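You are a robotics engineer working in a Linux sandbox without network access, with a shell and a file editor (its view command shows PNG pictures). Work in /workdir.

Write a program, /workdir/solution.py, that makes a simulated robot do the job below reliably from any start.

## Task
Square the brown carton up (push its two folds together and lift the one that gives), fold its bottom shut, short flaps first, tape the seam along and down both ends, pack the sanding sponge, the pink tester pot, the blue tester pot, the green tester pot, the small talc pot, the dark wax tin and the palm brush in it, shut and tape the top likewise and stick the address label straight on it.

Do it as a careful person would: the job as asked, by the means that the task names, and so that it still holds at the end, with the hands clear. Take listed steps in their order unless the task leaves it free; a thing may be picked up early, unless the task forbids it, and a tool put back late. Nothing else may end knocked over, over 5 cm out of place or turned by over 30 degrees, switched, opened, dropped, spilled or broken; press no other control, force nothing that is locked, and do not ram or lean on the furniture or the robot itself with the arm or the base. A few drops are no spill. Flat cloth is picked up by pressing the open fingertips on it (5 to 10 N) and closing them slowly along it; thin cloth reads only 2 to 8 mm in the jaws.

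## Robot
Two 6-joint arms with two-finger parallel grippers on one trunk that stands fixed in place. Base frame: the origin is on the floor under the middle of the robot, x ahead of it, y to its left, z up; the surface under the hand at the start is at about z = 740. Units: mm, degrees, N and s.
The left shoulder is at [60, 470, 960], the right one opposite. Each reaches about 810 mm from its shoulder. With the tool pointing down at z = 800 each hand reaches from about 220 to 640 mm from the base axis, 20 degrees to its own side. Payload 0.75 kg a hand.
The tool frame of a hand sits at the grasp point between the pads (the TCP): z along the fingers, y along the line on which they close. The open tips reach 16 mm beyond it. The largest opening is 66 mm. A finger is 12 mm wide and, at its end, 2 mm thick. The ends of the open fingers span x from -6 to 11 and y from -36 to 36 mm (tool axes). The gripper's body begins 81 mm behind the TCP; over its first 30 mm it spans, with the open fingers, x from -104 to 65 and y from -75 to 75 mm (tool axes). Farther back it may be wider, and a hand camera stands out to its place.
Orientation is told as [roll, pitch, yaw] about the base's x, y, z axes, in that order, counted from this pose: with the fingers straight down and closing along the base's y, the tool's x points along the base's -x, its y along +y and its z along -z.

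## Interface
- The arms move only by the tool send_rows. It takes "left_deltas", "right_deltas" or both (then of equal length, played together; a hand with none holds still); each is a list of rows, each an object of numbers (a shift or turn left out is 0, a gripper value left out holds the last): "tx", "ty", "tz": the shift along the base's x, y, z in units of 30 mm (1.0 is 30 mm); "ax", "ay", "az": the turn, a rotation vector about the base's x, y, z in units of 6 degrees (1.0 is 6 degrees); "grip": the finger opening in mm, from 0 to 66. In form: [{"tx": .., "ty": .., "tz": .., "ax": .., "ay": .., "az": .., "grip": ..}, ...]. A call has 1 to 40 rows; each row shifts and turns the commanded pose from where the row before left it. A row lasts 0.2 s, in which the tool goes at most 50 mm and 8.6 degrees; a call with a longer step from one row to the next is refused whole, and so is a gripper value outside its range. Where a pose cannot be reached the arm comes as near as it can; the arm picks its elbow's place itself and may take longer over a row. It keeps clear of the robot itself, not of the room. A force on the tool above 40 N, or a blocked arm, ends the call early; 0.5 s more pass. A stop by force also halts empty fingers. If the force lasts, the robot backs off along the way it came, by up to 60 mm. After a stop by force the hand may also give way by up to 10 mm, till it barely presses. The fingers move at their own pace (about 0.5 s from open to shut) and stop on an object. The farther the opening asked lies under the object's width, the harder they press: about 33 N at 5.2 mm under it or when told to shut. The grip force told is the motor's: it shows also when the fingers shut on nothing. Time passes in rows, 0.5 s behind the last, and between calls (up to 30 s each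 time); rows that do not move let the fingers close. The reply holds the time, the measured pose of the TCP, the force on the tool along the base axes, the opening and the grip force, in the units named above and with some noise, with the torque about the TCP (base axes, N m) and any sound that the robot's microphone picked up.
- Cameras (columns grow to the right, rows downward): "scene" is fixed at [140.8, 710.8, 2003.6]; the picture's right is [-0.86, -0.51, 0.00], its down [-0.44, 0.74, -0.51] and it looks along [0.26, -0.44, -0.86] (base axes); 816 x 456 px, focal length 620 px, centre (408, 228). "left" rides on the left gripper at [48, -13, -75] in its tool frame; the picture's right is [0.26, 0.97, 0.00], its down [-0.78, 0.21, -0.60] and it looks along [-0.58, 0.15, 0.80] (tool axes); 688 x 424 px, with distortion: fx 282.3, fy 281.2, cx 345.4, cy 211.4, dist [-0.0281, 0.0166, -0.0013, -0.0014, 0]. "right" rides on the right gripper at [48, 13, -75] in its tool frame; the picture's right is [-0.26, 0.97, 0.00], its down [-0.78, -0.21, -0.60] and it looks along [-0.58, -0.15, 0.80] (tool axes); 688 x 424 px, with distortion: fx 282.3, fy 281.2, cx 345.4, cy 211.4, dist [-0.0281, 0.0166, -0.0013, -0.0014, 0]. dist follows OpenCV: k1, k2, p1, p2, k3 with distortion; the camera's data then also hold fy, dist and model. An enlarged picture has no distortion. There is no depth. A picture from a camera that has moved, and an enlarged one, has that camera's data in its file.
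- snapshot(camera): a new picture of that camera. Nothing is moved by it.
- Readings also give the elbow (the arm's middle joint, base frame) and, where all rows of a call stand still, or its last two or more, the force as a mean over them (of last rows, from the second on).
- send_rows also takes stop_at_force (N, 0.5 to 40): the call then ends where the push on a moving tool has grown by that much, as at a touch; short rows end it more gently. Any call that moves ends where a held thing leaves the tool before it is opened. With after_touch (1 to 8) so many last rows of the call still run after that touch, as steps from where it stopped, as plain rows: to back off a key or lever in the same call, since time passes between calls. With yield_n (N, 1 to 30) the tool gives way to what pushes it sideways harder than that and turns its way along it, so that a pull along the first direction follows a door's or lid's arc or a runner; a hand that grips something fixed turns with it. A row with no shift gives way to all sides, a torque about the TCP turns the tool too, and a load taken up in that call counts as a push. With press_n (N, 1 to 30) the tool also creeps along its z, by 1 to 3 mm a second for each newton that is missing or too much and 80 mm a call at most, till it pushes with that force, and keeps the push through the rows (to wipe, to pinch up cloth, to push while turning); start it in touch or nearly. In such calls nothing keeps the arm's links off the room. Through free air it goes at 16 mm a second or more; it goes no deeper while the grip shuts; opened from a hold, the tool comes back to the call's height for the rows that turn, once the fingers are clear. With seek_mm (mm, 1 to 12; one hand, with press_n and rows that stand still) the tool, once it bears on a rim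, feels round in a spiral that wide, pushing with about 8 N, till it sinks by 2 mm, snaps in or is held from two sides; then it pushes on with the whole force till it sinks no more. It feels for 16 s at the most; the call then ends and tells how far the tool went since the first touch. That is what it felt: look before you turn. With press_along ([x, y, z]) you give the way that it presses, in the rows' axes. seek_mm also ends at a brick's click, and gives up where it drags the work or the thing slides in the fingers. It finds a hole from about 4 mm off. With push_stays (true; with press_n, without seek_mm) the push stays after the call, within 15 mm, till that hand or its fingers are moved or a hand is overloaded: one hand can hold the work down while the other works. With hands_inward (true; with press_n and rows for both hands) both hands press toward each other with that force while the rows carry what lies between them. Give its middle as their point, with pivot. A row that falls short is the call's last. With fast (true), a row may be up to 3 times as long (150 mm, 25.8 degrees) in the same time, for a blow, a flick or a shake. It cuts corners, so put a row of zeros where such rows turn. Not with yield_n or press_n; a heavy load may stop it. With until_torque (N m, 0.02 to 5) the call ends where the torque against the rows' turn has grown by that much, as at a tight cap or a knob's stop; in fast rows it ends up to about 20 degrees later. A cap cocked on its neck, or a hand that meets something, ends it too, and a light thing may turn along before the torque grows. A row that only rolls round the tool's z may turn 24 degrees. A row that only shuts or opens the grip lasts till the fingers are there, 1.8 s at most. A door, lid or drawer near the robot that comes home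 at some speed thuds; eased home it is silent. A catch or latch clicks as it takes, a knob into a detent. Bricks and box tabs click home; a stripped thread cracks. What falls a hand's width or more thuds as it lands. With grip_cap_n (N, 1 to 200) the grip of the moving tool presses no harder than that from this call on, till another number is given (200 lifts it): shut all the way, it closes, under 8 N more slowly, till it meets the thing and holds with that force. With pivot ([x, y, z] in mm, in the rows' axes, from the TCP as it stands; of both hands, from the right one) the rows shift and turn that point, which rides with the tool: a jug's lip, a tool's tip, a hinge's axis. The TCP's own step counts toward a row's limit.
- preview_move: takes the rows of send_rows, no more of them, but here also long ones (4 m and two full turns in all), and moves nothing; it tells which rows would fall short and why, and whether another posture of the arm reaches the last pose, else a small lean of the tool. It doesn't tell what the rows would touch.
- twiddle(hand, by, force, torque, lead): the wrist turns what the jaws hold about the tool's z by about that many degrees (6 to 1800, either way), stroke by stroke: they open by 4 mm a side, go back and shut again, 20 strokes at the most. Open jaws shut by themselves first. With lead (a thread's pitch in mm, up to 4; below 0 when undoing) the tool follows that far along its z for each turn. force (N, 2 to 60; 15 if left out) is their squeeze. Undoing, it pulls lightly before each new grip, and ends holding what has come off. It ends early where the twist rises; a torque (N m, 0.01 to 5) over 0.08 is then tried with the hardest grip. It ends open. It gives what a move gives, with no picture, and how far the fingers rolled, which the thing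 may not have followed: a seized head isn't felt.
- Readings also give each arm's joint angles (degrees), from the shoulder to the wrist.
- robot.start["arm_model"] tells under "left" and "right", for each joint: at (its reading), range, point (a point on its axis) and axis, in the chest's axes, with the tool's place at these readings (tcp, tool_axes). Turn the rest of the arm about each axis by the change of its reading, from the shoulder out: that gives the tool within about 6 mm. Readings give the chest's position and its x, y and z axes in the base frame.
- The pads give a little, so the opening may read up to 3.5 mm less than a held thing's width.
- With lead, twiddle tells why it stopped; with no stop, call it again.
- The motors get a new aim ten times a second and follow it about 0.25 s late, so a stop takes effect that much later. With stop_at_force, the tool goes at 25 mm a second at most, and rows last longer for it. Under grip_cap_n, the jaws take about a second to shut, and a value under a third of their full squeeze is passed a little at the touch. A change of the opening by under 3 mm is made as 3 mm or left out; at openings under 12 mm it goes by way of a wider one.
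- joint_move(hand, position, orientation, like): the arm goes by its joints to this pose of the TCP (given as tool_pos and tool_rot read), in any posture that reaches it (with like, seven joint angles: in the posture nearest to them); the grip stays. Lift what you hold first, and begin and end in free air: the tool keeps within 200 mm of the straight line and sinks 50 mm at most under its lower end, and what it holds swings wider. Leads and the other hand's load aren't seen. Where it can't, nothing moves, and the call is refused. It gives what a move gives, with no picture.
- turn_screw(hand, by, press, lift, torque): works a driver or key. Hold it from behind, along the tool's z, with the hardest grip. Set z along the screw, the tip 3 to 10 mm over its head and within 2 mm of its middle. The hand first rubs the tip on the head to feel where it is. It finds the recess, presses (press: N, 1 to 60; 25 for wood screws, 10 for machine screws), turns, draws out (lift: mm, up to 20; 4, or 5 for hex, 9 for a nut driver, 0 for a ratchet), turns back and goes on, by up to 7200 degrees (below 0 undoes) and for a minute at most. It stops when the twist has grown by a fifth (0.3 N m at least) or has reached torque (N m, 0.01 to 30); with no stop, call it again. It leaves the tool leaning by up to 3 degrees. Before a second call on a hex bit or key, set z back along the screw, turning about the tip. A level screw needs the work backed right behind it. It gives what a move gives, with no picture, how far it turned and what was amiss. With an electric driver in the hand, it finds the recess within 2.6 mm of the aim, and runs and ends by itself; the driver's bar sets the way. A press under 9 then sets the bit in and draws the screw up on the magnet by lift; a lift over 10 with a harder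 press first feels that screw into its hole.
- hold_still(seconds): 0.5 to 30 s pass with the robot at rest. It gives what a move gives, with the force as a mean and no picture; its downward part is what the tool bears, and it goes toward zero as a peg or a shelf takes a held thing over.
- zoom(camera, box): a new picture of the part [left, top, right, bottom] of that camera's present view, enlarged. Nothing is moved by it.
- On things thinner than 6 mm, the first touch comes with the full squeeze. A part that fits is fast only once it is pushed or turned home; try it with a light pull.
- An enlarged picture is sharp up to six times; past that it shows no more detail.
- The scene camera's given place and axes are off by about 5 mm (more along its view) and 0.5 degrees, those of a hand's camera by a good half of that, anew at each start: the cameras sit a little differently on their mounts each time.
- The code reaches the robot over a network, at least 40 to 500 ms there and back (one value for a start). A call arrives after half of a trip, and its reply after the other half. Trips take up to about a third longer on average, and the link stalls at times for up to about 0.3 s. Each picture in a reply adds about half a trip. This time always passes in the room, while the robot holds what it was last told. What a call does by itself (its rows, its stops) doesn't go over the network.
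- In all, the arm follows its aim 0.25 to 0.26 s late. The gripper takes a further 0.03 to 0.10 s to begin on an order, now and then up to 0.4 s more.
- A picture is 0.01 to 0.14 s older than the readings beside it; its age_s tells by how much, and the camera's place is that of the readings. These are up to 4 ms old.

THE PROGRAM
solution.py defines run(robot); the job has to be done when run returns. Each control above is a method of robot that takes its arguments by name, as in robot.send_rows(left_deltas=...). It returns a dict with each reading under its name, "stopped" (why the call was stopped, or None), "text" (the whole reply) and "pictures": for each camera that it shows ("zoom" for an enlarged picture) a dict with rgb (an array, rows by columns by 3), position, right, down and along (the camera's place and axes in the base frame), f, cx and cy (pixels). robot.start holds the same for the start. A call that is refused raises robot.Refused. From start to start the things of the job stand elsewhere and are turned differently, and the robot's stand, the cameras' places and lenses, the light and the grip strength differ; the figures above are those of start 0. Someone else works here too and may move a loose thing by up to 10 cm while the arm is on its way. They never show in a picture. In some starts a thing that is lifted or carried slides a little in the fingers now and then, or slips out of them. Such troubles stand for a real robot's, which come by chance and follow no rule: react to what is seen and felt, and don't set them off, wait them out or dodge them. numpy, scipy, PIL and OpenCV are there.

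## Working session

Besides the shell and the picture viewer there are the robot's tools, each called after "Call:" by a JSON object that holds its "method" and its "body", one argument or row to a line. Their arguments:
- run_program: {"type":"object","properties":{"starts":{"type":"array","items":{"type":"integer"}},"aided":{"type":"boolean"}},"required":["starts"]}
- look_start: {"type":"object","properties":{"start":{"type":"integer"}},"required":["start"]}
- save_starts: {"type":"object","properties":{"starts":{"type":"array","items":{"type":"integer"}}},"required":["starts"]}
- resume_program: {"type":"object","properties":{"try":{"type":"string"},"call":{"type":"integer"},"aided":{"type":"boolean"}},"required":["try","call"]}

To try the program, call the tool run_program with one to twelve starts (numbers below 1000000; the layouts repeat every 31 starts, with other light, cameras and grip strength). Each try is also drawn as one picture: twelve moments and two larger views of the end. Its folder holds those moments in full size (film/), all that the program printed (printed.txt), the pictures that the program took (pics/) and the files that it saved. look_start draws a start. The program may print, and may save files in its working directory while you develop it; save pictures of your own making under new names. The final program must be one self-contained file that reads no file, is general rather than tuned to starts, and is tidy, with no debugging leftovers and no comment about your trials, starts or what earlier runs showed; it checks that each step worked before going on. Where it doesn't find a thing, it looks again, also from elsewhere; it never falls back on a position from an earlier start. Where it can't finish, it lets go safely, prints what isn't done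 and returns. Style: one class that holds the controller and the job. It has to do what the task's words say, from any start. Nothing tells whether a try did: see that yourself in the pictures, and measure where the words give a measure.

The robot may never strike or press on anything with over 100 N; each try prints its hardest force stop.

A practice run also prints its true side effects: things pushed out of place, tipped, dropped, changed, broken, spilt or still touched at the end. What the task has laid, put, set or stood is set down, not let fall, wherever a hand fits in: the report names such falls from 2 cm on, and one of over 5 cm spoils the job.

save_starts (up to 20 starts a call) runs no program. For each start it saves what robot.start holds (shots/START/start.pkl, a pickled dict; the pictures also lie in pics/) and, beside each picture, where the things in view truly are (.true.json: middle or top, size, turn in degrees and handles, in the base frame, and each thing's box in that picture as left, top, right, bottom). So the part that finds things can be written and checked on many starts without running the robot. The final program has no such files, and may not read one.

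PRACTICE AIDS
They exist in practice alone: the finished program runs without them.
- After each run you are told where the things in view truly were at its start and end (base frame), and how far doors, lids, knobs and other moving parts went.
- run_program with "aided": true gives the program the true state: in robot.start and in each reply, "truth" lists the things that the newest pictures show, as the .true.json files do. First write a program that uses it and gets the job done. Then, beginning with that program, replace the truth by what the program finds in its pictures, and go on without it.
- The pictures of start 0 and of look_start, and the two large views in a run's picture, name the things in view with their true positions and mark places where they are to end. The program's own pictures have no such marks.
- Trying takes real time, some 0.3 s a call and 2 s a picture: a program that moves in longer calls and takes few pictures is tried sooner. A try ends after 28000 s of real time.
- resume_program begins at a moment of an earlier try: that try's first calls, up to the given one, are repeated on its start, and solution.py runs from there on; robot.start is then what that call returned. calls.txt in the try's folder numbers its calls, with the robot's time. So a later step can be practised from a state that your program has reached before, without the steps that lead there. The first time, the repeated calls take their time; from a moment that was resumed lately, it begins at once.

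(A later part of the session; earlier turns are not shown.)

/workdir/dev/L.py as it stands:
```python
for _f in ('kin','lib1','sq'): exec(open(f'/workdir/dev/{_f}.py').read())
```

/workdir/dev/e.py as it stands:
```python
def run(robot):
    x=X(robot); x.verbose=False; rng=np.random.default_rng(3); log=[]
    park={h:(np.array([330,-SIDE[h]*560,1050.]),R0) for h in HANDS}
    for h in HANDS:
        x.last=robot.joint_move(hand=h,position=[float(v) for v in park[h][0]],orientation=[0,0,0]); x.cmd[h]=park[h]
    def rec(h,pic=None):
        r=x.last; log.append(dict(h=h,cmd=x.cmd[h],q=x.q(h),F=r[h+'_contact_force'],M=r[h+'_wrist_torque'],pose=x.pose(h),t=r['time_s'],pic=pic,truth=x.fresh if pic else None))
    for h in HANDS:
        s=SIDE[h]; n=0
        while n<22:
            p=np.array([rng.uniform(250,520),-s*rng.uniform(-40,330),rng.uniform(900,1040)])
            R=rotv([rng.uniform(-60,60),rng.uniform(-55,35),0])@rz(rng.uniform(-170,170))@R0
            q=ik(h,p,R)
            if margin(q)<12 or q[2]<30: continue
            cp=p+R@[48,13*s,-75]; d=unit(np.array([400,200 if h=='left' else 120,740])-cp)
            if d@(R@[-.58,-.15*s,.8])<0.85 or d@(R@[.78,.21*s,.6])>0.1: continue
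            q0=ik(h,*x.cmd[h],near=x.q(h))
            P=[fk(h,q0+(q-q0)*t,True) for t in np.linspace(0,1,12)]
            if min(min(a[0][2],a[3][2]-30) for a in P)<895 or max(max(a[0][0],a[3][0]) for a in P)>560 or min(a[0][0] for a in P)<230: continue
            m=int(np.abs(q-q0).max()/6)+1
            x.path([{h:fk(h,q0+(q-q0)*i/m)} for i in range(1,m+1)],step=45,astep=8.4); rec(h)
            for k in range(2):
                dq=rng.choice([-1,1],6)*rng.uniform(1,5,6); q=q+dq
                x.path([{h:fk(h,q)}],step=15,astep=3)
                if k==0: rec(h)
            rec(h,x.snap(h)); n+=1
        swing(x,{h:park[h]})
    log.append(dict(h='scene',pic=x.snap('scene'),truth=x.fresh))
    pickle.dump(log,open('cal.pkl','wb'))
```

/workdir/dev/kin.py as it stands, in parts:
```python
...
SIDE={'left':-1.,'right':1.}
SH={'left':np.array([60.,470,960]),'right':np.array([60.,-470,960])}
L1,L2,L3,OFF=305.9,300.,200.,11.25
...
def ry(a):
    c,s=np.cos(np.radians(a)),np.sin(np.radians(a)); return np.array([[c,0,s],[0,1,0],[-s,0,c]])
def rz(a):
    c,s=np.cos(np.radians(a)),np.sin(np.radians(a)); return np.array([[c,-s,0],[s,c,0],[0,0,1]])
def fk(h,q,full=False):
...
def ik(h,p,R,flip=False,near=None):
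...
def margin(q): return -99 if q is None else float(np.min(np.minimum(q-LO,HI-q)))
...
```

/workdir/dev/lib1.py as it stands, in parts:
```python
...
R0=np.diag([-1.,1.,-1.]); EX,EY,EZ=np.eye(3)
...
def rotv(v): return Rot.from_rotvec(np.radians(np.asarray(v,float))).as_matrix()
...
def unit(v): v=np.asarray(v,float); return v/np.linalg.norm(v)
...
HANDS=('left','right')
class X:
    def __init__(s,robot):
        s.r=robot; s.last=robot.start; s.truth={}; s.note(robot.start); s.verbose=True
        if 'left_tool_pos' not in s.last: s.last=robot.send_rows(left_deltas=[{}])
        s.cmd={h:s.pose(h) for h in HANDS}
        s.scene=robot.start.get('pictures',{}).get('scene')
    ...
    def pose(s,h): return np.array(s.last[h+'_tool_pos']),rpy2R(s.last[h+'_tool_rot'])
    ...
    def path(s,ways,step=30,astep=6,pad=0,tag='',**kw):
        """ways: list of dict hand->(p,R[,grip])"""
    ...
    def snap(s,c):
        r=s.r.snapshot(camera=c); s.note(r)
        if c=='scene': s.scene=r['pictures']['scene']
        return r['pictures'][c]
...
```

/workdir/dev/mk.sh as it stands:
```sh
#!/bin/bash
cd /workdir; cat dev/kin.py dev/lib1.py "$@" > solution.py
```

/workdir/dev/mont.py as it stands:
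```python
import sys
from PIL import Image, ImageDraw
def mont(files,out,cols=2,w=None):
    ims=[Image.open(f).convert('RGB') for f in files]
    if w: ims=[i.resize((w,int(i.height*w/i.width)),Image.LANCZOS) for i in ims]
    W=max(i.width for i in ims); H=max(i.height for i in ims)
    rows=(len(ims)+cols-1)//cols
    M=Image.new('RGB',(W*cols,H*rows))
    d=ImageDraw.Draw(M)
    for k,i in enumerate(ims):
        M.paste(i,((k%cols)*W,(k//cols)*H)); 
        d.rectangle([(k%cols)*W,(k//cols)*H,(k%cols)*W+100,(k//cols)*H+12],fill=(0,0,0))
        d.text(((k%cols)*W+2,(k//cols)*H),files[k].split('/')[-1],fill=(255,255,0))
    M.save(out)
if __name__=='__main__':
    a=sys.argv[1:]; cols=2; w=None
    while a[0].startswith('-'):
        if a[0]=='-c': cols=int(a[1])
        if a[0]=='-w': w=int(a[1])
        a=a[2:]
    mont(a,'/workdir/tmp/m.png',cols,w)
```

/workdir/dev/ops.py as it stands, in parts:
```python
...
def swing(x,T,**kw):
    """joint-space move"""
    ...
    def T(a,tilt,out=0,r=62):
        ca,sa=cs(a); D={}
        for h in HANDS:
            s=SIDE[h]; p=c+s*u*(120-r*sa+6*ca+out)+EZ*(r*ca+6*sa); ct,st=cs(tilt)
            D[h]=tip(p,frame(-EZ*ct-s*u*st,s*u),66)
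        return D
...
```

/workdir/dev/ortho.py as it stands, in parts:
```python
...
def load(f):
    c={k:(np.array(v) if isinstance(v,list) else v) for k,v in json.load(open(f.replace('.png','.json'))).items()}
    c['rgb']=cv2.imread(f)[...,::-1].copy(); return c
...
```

```bash
cd /workdir; cat >> dev/lib1.py <<'EOF'
def watchdog(sec=900):
    import threading,os,sys
    def die(): print('WATCHDOG'); sys.stdout.flush(); os._exit(3)
    t=threading.Timer(sec,die); t.daemon=True; t.start()
EOF
sed -i 's/        s.r=robot; s.last=robot.start;/        watchdog(); s.r=robot; s.last=robot.start;/' dev/lib1.py
cat > tmp/t.py <<'EOF'
exec(open('dev/L.py').read())
rng=np.random.default_rng(3); out={}
for h in HANDS:
    s=SIDE[h]; C=[]
    for _ in range(30000):
        p=np.array([rng.uniform(270,500),-s*rng.uniform(-40,330),rng.uniform(910,1040)])
        R=rotv([rng.uniform(-60,60),rng.uniform(-55,35),0])@rz(rng.uniform(-150,150))@R0
        q=ik(h,p,R)
        if margin(q)<12 or q[2]<30: continue
        cp=p+R@[48,13*s,-75]; d=unit(np.array([400,200 if h=='left' else 120,740])-cp)
        if d@(R@[-.58,-.15*s,.8])<0.85 or d@(R@[.78,.21*s,.6])>0.1: continue
        C.append(q)
        if len(C)>=60: break
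    qp=ik(h,np.array([330,-s*560,1050.]),R0); q0=qp; seq=[]
    def ok(a,b):
        P=[fk(h,a+(b-a)*t,True) for t in np.linspace(0,1,10)]
        return min(min(a[0][2],a[3][2]-30) for a in P)>895 and max(max(a[0][0],a[3][0]) for a in P)<570 and min(a[0][0] for a in P)>230
    for n in range(18):
        k=[i for i,q in enumerate(C) if ok(q0,q)]
        if not k: break
        q0=C.pop(k[0]); seq.append(q0.round().astype(int).tolist())
    while seq and not ok(np.array(seq[-1],float),qp): seq.pop()
    out[h]=seq; print(h,len(seq)); print(np.array(seq).std(0))
open('dev/e.py','w').write('QS='+repr(out)+'''
def run(robot):
    x=X(robot); x.verbose=False; rng=np.random.default_rng(3); log=[]
    park={h:(np.array([330,-SIDE[h]*560,1050.]),R0) for h in HANDS}
    for h in HANDS:
        x.last=robot.joint_move(hand=h,position=[float(v) for v in park[h][0]],orientation=[0,0,0]); x.cmd[h]=park[h]
    def rec(h,pic=None):
        r=x.last; log.append(dict(h=h,cmd=x.cmd[h],q=x.q(h),F=r[h+'_contact_force'],M=r[h+'_wrist_torque'],pose=x.pose(h),t=r['time_s'],pic=pic,truth=x.fresh if pic else None,stop=r['stopped']))
    for h in HANDS:
        for q in QS[h]:
            q=np.array(q,float); q0=ik(h,*x.cmd[h],near=x.q(h))
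            m=int(np.abs(q-q0).max()/6)+1
            x.path([{h:fk(h,q0+(q-q0)*i/m)} for i in range(1,m+1)],step=45,astep=8.4); rec(h)
            for k in range(2):
                q=q+rng.choice([-1,1],6)*rng.uniform(1,5,6)
                x.path([{h:fk(h,q)}],step=15,astep=3)
                if k==0: rec(h)
            rec(h,x.snap(h))
        swing(x,{h:park[h]})
    log.append(dict(h='scene',pic=x.snap('scene'),truth=x.fresh))
    pickle.dump(log,open('cal.pkl','wb'))
''')
EOF
timeout 100 python3 tmp/t.py; dev/mk.sh dev/sq.py dev/ops.py dev/e.py
```

```text
left 18
[21.2 17.4 27.5 54.3 27.9 80.2]
right 18
[15.  19.1 28.8 43.8 24.3 47.6]
```

Call:
{"method": "run_program", "body": {
  "starts": [9,3],
  "aided": true
}}

```text
start 9: the program ran to its end; ended at 314 s after 154 calls; force stops 0; side effects: none; picture: runs/034_start9/film.png
truly, at the start (base frame, mm): brown carton middle [427.0, 141.0, 742.0], turned -87.0 degrees; sanding sponge middle [427.0, 377.0, 752.0], turned 69.0 degrees; brown carton inside top [377.0, 139.0, 828.0], turned -87.0 degrees; pink tester pot middle [332.0, 340.0, 762.0], turned -96.0 degrees; blue tester pot middle [435.0, 478.0, 762.0], turned 137.0 degrees; green tester pot middle [331.0, 558.0, 762.0], turned 155.0 degrees; small talc pot middle [517.0, 519.0, 762.0], turned -69.0 degrees; dark wax tin middle [302.0, 414.0, 753.0], turned -56.0 degrees; palm brush middle [270.0, 278.0, 761.0], turned 70.0 degrees; address label middle [518.0, -369.0, 815.0], turned -87.0 degrees; brown carton back bottom flap middle [337.0, -34.0, 752.0], turned to 0.0 degrees (shut 90.0, open 0.0); brown carton front bottom flap middle [328.0, 136.0, 742.0], turned to 0.0 degrees (shut 90.0, open 0.0); brown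 carton left bottom flap middle [330.0, 171.0, 749.0], turned to 0.0 degrees (shut 90.0, open 0.0); brown carton back wall middle [436.0, -28.0, 752.0], turned to 178.0 degrees (shut 90.0, open 0.0); brown carton left wall middle [425.0, 176.0, 749.0], turned to 2.0 degrees (shut 90.0, open 0.0); brown carton back top flap middle [534.0, -23.0, 752.0], turned to 0.0 degrees (shut 90.0, open 0.0)
truly, at the end (base frame, mm): brown carton middle [427.0, 141.0, 742.0], turned -87.0 degrees; sanding sponge middle [427.0, 377.0, 752.0], turned 69.0 degrees; brown carton inside top [377.0, 139.0, 828.0], turned -87.0 degrees; pink tester pot middle [332.0, 340.0, 762.0], turned -96.0 degrees; blue tester pot middle [435.0, 478.0, 762.0], turned 137.0 degrees; green tester pot middle [331.0, 558.0, 762.0], turned 155.0 degrees; small talc pot middle [517.0, 519.0, 762.0], turned -69.0 degrees; dark wax tin middle [302.0, 414.0, 753.0], turned -56.0 degrees; palm brush middle [270.0, 278.0, 761.0], turned 70.0 degrees; address label middle [518.0, -369.0, 815.0], turned -87.0 degrees; cross rail middle [462.0, 624.0, 746.0], turned 0.0 degrees; cross rail middle [462.0, 680.0, 746.0], turned 0.0 degrees; rose apron middle [355.0, 790.0, 766.0], turned -90.0 degrees; rose apron middle [425.0, 790.0, 766.0], turned -90.0 degrees; label feeder middle [544.0, -368.0, 777.0], turned -87.0 degrees; rose apron middle [495.0, 790.0, 766.0], turned -90.0 degrees
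truly, parts that move: brown carton back bottom flap turns from 90 (shut) to 0 (open) degrees: 0 at the start, 0 to 0 on the way, 0 at the end; brown carton front bottom flap turns from 90 (shut) to 0 (open) degrees: 0 at the start, 0 to 0 on the way, 0 at the end; brown carton left bottom flap turns from 90 (shut) to 0 (open) degrees: 0 at the start, 0 to 0 on the way, 0 at the end; brown carton back wall turns from 90 (shut) to 0 (open) degrees: 178 at the start, 178 to 178 on the way, 178 at the end; brown carton left wall turns from 90 (shut) to 0 (open) degrees: 2 at the start, 2 to 2 on the way, 2 at the end; brown carton back top flap turns from 90 (shut) to 0 (open) degrees: 0 at the start, 0 to 0 on the way, 0 at the end; brown carton left top flap turns from 90 (shut) to 0 (open) degrees: 0 at the start, 0 to 0 on the way, 0 at the end; brown carton front top flap turns from 90 (shut) to 0 (open) degrees: 0 at the start, 0 to 0 on the way, 0 at the end

start 3: the program ran to its end; ended at 341 s after 154 calls; force stops 0; side effects: none; picture: runs/034_start3/film.png
truly, at the start (base frame, mm): brown carton middle [418.0, 109.0, 742.0], turned -86.0 degrees; sanding sponge middle [488.0, 319.0, 752.0], turned -6.0 degrees; brown carton inside top [369.0, 105.0, 828.0], turned -86.0 degrees; pink tester pot middle [324.0, 516.0, 762.0], turned 64.0 degrees; blue tester pot middle [363.0, 295.0, 762.0], turned 177.0 degrees; green tester pot middle [240.0, 81.0, 762.0], turned 88.0 degrees; small talc pot middle [275.0, 312.0, 762.0], turned -33.0 degrees; dark wax tin middle [332.0, 414.0, 753.0], turned -13.0 degrees; palm brush middle [534.0, 476.0, 761.0], turned 103.0 degrees; address label middle [471.0, -411.0, 815.0], turned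 -90.0 degrees; brown carton back bottom flap middle [333.0, -68.0, 752.0], turned to 0.0 degrees (shut 90.0, open 0.0); brown carton back wall middle [431.0, -60.0, 752.0], turned to 178.0 degrees (shut 90.0, open 0.0); brown carton front bottom flap middle [320.0, 102.0, 742.0], turned to 0.0 degrees (shut 90.0, open 0.0); brown carton left bottom flap middle [321.0, 137.0, 749.0], turned to 0.0 degrees (shut 90.0, open 0.0); brown carton left wall middle [415.0, 144.0, 749.0], turned to 2.0 degrees (shut 90.0, open 0.0); brown carton back top flap middle [530.0, -53.0, 752.0], turned to 0.0 degrees (shut 90.0, open 0.0)
truly, at the end (base frame, mm): sanding sponge middle [488.0, 319.0, 752.0], turned -6.0 degrees; brown carton inside top [369.0, 105.0, 828.0], turned -86.0 degrees; pink tester pot middle [324.0, 516.0, 762.0], turned 64.0 degrees; blue tester pot middle [363.0, 295.0, 762.0], turned 177.0 degrees; green tester pot middle [240.0, 81.0, 762.0], turned 88.0 degrees; small talc pot middle [275.0, 312.0, 762.0], turned -33.0 degrees; dark wax tin middle [332.0, 414.0, 753.0], turned -13.0 degrees; palm brush middle [534.0, 476.0, 761.0], turned 103.0 degrees; address label middle [471.0, -411.0, 815.0], turned -90.0 degrees; cross rail middle [412.0, 574.0, 746.0], turned 0.0 degrees; cross rail middle [412.0, 630.0, 746.0], turned 0.0 degrees; rose apron middle [305.0, 740.0, 766.0], turned -90.0 degrees; rose apron middle [375.0, 740.0, 766.0], turned -90.0 degrees; label feeder middle [497.0, -412.0, 777.0], turned -90.0 degrees; rose apron middle [445.0, 740.0, 766.0], turned -90.0 degrees; drying board middle [412.0, 740.0, 747.0], turned -90.0 degrees
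truly, parts that move: brown carton back bottom flap turns from 90 (shut) to 0 (open) degrees: 0 at the start, 0 to 0 on the way, 0 at the end; brown carton back wall turns from 90 (shut) to 0 (open) degrees: 178 at the start, 178 to 178 on the way, 178 at the end; brown carton front bottom flap turns from 90 (shut) to 0 (open) degrees: 0 at the start, 0 to 0 on the way, 0 at the end; brown carton left bottom flap turns from 90 (shut) to 0 (open) degrees: 0 at the start, 0 to 0 on the way, 0 at the end; brown carton left wall turns from 90 (shut) to 0 (open) degrees: 2 at the start, 2 to 2 on the way, 2 at the end; brown carton back top flap turns from 90 (shut) to 0 (open) degrees: 0 at the start, 0 to 0 on the way, 0 at the end; brown carton left top flap turns from 90 (shut) to 0 (open) degrees: 0 at the start, 0 to 0 on the way, 0 at the end; brown carton front top flap turns from 90 (shut) to 0 (open) degrees: 0 at the start, 0 to 0 on the way, 0 at the end
```

```bash
cd /workdir; ls runs | tail -2; ls runs/034_start9
```

```text
034_start3
034_start9
cal.pkl
calls.txt
film
film.png
pics
printed.txt
solution.py
```

```bash
cd /workdir; cat > dev/cal1.py <<'EOF'
exec(open('dev/L.py').read())
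np.set_printoptions(precision=2,suppress=True)
def gcols(h,q):
    p,R,e,w,J=fk(h,q,True); return J[2]/1000
for S in (9,3):
    log=pickle.load(open(f'runs/034_start{S}/cal.pkl','rb'))
    for h in HANDS:
        L=[l for l in log if l['h']==h]; qc=np.array([ik(h,*l['cmd'],near=l['q']) for l in L]); qm=np.array([l['q'] for l in L])
        e=(qc-qm)[1:]; dq=np.diff(qc,axis=0); sg=np.sign(dq); g=np.array([gcols(h,q) for q in qm])[1:]
        out=[]
        for j in range(6):
            m=np.abs(dq[:,j])>2.5
            A=np.c_[np.ones(m.sum()),sg[m,j],g[m,j]]; c=np.linalg.lstsq(A,e[m,j],rcond=None)[0]; out.append([*c,np.std(e[m,j]-A@c),e[m,j].mean()])
        print(S,h,[l['stop'] for l in L if l['stop']][:1]); print(np.array(out).T)
EOF
timeout 100 python3 dev/cal1.py; python3 dev/mont.py -c 4 -w 400 $(ls runs/034_start9/pics/*{left,right}.png | awk 'NR%3==0' | head -12)
```

```text
9 left []
[[-0.04 -0.65 -0.69 -0.03  0.18 -0.  ]
 [ 0.12  0.66  0.34  0.19  0.29  0.28]
 [ 0.    0.54 -0.47  1.87 -0.63  0.  ]
 [ 0.11  0.22  0.26  0.41  0.22  0.34]
 [-0.02 -0.84 -0.56 -0.09  0.15  0.03]]
9 right []
[[ 0.06  0.28 -0.46  0.02  0.14  0.2 ]
 [ 0.09  0.72  0.48  0.12  0.22  0.27]
 [ 0.    2.9   0.35  2.58 -1.06  0.  ]
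 [ 0.15  0.17  0.25  0.39  0.23  0.39]
 [ 0.05 -1.05 -0.56  0.01  0.14  0.19]]
3 left []
[[-0.03 -0.47 -0.51  0.06  0.05  0.03]
 [ 0.1   0.64  0.4   0.32  0.21  0.2 ]
 [ 0.    1.06 -0.2   1.62  0.74  0.  ]
 [ 0.14  0.23  0.22  0.36  0.18  0.31]
 [-0.02 -0.87 -0.46 -0.01  0.09  0.06]]
3 right []
[[ 0.06  0.27 -0.71  0.15  0.15  0.06]
 [ 0.12  0.69  0.57  0.24  0.24  0.27]
 [ 0.    2.78 -0.5   1.35 -1.12 -0.  ]
 [ 0.18  0.26  0.28  0.2   0.26  0.21]
 [ 0.05 -1.01 -0.56  0.13  0.15  0.05]]
```

View /workdir/tmp/m.png

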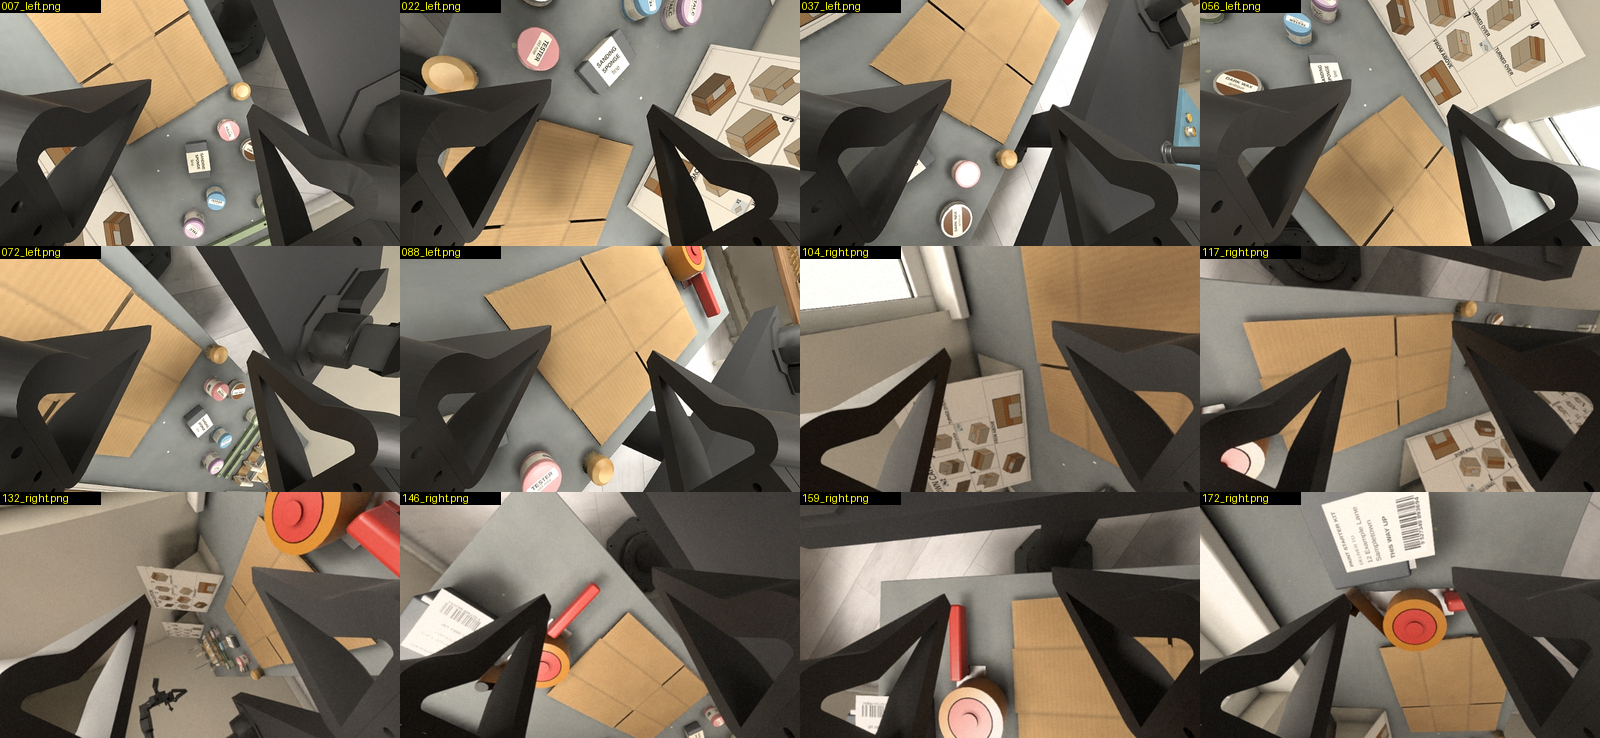

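```bash
cd /workdir; cat > dev/cal2.py <<'EOF'
exec(open('dev/L.py').read())
from scipy.optimize import least_squares
np.set_printoptions(precision=2,suppress=True)
def camR(c): 
    M=np.array([c['right'],c['down'],c['along']]).T; U,_,V=np.linalg.svd(M); return U@V
def proj(c,P,p,R):
    d=(P-p)@R; x,y=d[:,0]/d[:,2],d[:,1]/d[:,2]; k1,k2,p1,p2,k3=c.get('dist',[0]*5); r=x*x+y*y; g=1+k1*r+k2*r*r+k3*r**3
    return np.c_[c['cx']+c['f']*(x*g+2*p1*x*y+p2*(r+2*x*x)),c['cy']+c.get('fy',c['f'])*(y*g+p1*(r+2*y*y)+2*p2*x*y)]
th=np.linspace(0,2*np.pi,24,endpoint=False)
def pts(t):
    n=t['name']
    if 'size' not in t or 'centre' not in t or 'box' not in t: return None
    c=np.array(t['centre']); s=np.array(t['size'])/2
    if 'pot' in n or 'tin' in n: return np.array([c+[s[0]*np.cos(a),s[0]*np.sin(a),z*s[2]] for a in th for z in(-1,1)])
    if n in('brown carton','sanding sponge','address label'): return np.array([c+rz(t['yaw'])@(s*[a,b,z]) for a in(-1,1) for b in(-1,1) for z in(-1,1)])
def plates(T,S):
    i=pickle.load(open(f'runs/034_start{S}/cal.pkl','rb'))[-1]['truth']['brown carton inside']; out={}
    for n,t in T.items():
        if 'now' in t and n.startswith('brown') and 'box' in t:
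            w=240 if ('front' in n or 'back' in n) else 170; l=85 if 'flap' in n else 111
            out[n]=np.array([np.array(t['centre'])+rz(i['yaw'])@(np.array([w/2-(2 if 'flap' in n else 0),l/2,1.8])*[a,b,z]) for a in(-1,1) for b in(-1,1) for z in(-1,1)])
    return out
def fk2(h,q,x,g):
    s=SIDE[h]; q=q+x[:6]+x[6:12]*g
    A=rotv([x[15],x[16],0])@rz(s*q[0]); e=SH[h]+x[12:15]+A@ry(q[1]+OFF)[:,2]*L1
    B=A@ry(q[1]+q[2]); w=e+B[:,2]*L2
    R=B@rz(s*q[3])@ry(q[4])@rz(s*q[5]); return w+R[:,2]*L3,R
def grav(h,q):
    p,R,e,w,J=fk(h,q,True); s=SIDE[h]
    m=[((SH[h]+e)/2,1.0,1),((e+w)/2,1.0,2),(w+R[:,2]*90,1.0,5)]; pt=[SH[h],SH[h],e,w,w,w]
    return np.array([sum(J[3:,j]@np.cross(c-pt[j],[0,0,-k*9.8])/1000 for c,k,n in m if j<=n) for j in range(6)])
for S in (9,3):
    log=pickle.load(open(f'runs/034_start{S}/cal.pkl','rb'))
    for h in HANDS:
        D=[]; A=[l for l in log if l['h']==h]
        for k,l in enumerate(A):
            if not l['pic']: continue
            c=l['pic']; P={n:pts(t) for n,t in l['truth'].items()}; P.update(plates(l['truth'],S)); O=[]
            for n,p in P.items():
                if p is None: continue
                b=np.array(l['truth'][n]['box'],float)
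                if b[:2].min()>-40 and b[2]<730 and b[3]<465: O.append((p,b))
            p0,Ra=fk(h,l['q']); mount=(Ra.T@(c['position']-p0),Ra.T@camR(c))
            if len(O)>=2: D.append((c,O,l['q'],mount,grav(h,l['q']),np.sign(l['q']-A[k-1]['q'])))
        def resid(x,mode):
            r=[]
            for c,O,q,m,g,sg in D:
                p,R=fk2(h,q+x[23:29]*sg+x[29:35]*np.tanh(g/0.1),x,g); cp=p+R@(m[0]+x[17:20]); cR=R@rotv(x[20:23])@m[1]
                for P,b in O: uv=proj(c,P,cp,cR); r+=list(np.r_[uv.min(0),uv.max(0)]-b)
            return np.array(r)
        for mode in ('off','off+comp','all'):
            sd=np.r_[[3]*6,[1e-4 if mode=='off' else 1]*6,[2 if mode=='all' else 1e-3]*3,[.5 if mode=='all' else 1e-3]*2,[3]*3,[.4]*3,[1 if mode=='all' else 1e-4]*12]
            o=least_squares(lambda z:np.r_[resid(z*sd,mode),z],np.zeros(35),loss='soft_l1',f_scale=1,max_nfev=15); x=o.x*sd; r=resid(x,mode)
            print(S,h,mode,len(D),'r0 %.1f'%np.median(np.abs(resid(x*0,0))),'med %.2f p90 %.2f'%(np.median(np.abs(r)),np.percentile(np.abs(r),90)),'off',x[:6],'comp',x[6:12],'cam',x[17:23])
        print('    base',x[12:17],'lash',x[23:29],'glash',x[29:35])
        print('    tip err',np.array([fk2(h,d[2],x,d[4])[0]-fk(h,d[2])[0] for d in D])[:6].round().tolist())
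EOF
time timeout 500 python3 dev/cal2.py
```

```text
numpy/_core/fromnumeric.py:3860: RuntimeWarning: Mean of empty slice.
  return _methods._mean(a, axis=axis, dtype=dtype,
numpy/_core/_methods.py:144: RuntimeWarning: invalid value encountered in scalar divide
  ret = ret.dtype.type(ret / rcount)
Traceback (most recent call last):
  File "/workdir/dev/cal2.py", line 54, in <module>
    print(S,h,mode,len(D),'r0 %.1f'%np.median(np.abs(resid(x*0,0))),'med %.2f p90 %.2f'%(np.median(np.abs(r)),np.percentile(np.abs(r),90)),'off',x[:6],'comp',x[6:12],'cam',x[17:23])
                                                                                                              ~~~~~~~~~~~~~^^^^^^^^^^^^^^
IndexError: index -1 is out of bounds for axis 0 with size 0

real	0m0.532s
user	0m0.498s
sys	0m0.213s
```

```bash
cd /workdir; cat > tmp/t.py <<'EOF'
import pickle
log=pickle.load(open('runs/034_start9/cal.pkl','rb'))
l=[l for l in log if l['pic']][1]
for n,t in list(l['truth'].items())[:4]: print(t)
EOF
python3 tmp/t.py; ls runs/034_start9/pics | head -12
```

```text
{'name': 'brown carton', 'centre': [427.0, 141.0, 742.0], 'size': [240.0, 111.0, 4.0], 'yaw': -87.0, 'tilt': 0, 'foot_top_z': [740.0, 743.0]}
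{'name': 'sanding sponge', 'centre': [427.0, 377.0, 752.0], 'size': [90.0, 50.0, 25.0], 'yaw': 69.0, 'tilt': 0, 'foot_top_z': [740.0, 765.0]}
{'name': 'brown carton inside', 'top': [377.0, 139.0, 828.0], 'size': [228.0, 158.0], 'yaw': -87.0}
{'name': 'pink tester pot', 'centre': [332.0, 340.0, 762.0], 'size': [44.0, 44.0, 44.0], 'yaw': -96.0, 'tilt': 0, 'foot_top_z': [740.0, 784.0]}
000_left.json
000_left.png
000_right.json
000_right.png
000_scene.json
000_scene.png
007_left.json
007_left.png
012_left.json
012_left.png
017_left.json
017_left.png
```

```bash
cd /workdir; cat > dev/cal1.py <<'EOF'
exec(open('dev/L.py').read())
np.set_printoptions(precision=2,suppress=True)
for S in (9,3):
    log=pickle.load(open(f'runs/034_start{S}/cal.pkl','rb'))
    for h in HANDS:
        L=[l for l in log if l['h']==h]; qc=np.array([ik(h,*l['cmd'],near=l['q']) for l in L]); qm=np.array([l['q'] for l in L])
        e=qc-qm; T=[]
        for l in L:
            J=fk(h,l['q'],True)[4].copy(); J[:3]/=1000; T.append(J.T@np.r_[l['F'],l['M']])
        T=np.array(T); out=[]
        for j in range(6):
            A=np.c_[np.ones(len(T)),T[:,j]]; c=np.linalg.lstsq(A,e[:,j],rcond=None)[0]; out.append([*c,np.std(e[:,j]-A@c),np.std(e[:,j]),T[:,j].std(),T[:,j].mean()])
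        print(S,h); print(np.array(out).T)
EOF
timeout 100 python3 dev/cal1.py
```

```text
9 left
[[-0.03 -0.67 -0.51 -0.08  0.13  0.06]
 [-0.   -0.39 -0.18  0.01  0.03 -0.15]
 [ 0.17  0.53  0.33  0.49  0.35  0.43]
 [ 0.17  0.67  0.46  0.49  0.35  0.43]
 [ 0.79  1.06  1.76  0.29  1.32  0.05]
 [ 0.1   0.3   0.09  0.01  0.04 -0.01]]
9 right
[[ 0.06 -0.85 -0.62  0.05  0.13  0.17]
 [ 0.05 -0.22 -0.2  -0.43  0.03 -3.5 ]
 [ 0.17  0.68  0.33  0.4   0.29  0.39]
 [ 0.17  0.71  0.57  0.42  0.29  0.42]
 [ 0.77  0.96  2.28  0.3   1.74  0.04]
 [-0.01  0.59  0.14  0.05  0.01 -0.  ]]
3 left
[[-0.02 -0.73 -0.41 -0.02  0.1   0.03]
 [ 0.02 -0.35 -0.17  0.1  -0.01  0.21]
 [ 0.17  0.52  0.26  0.48  0.28  0.4 ]
 [ 0.17  0.66  0.42  0.49  0.28  0.4 ]
 [ 0.72  1.17  1.97  0.35  1.45  0.04]
 [ 0.09  0.3   0.21  0.02  0.11 -0.01]]
3 right
[[ 0.06 -0.86 -0.59  0.16  0.12  0.04]
 [ 0.03 -0.18 -0.2  -0.25  0.02 -0.81]
 [ 0.2   0.67  0.36  0.34  0.33  0.31]
 [ 0.2   0.69  0.6   0.35  0.33  0.31]
 [ 0.87  0.98  2.46  0.32  1.78  0.04]
 [-0.11  0.58  0.16  0.04  0.03 -0.  ]]
```

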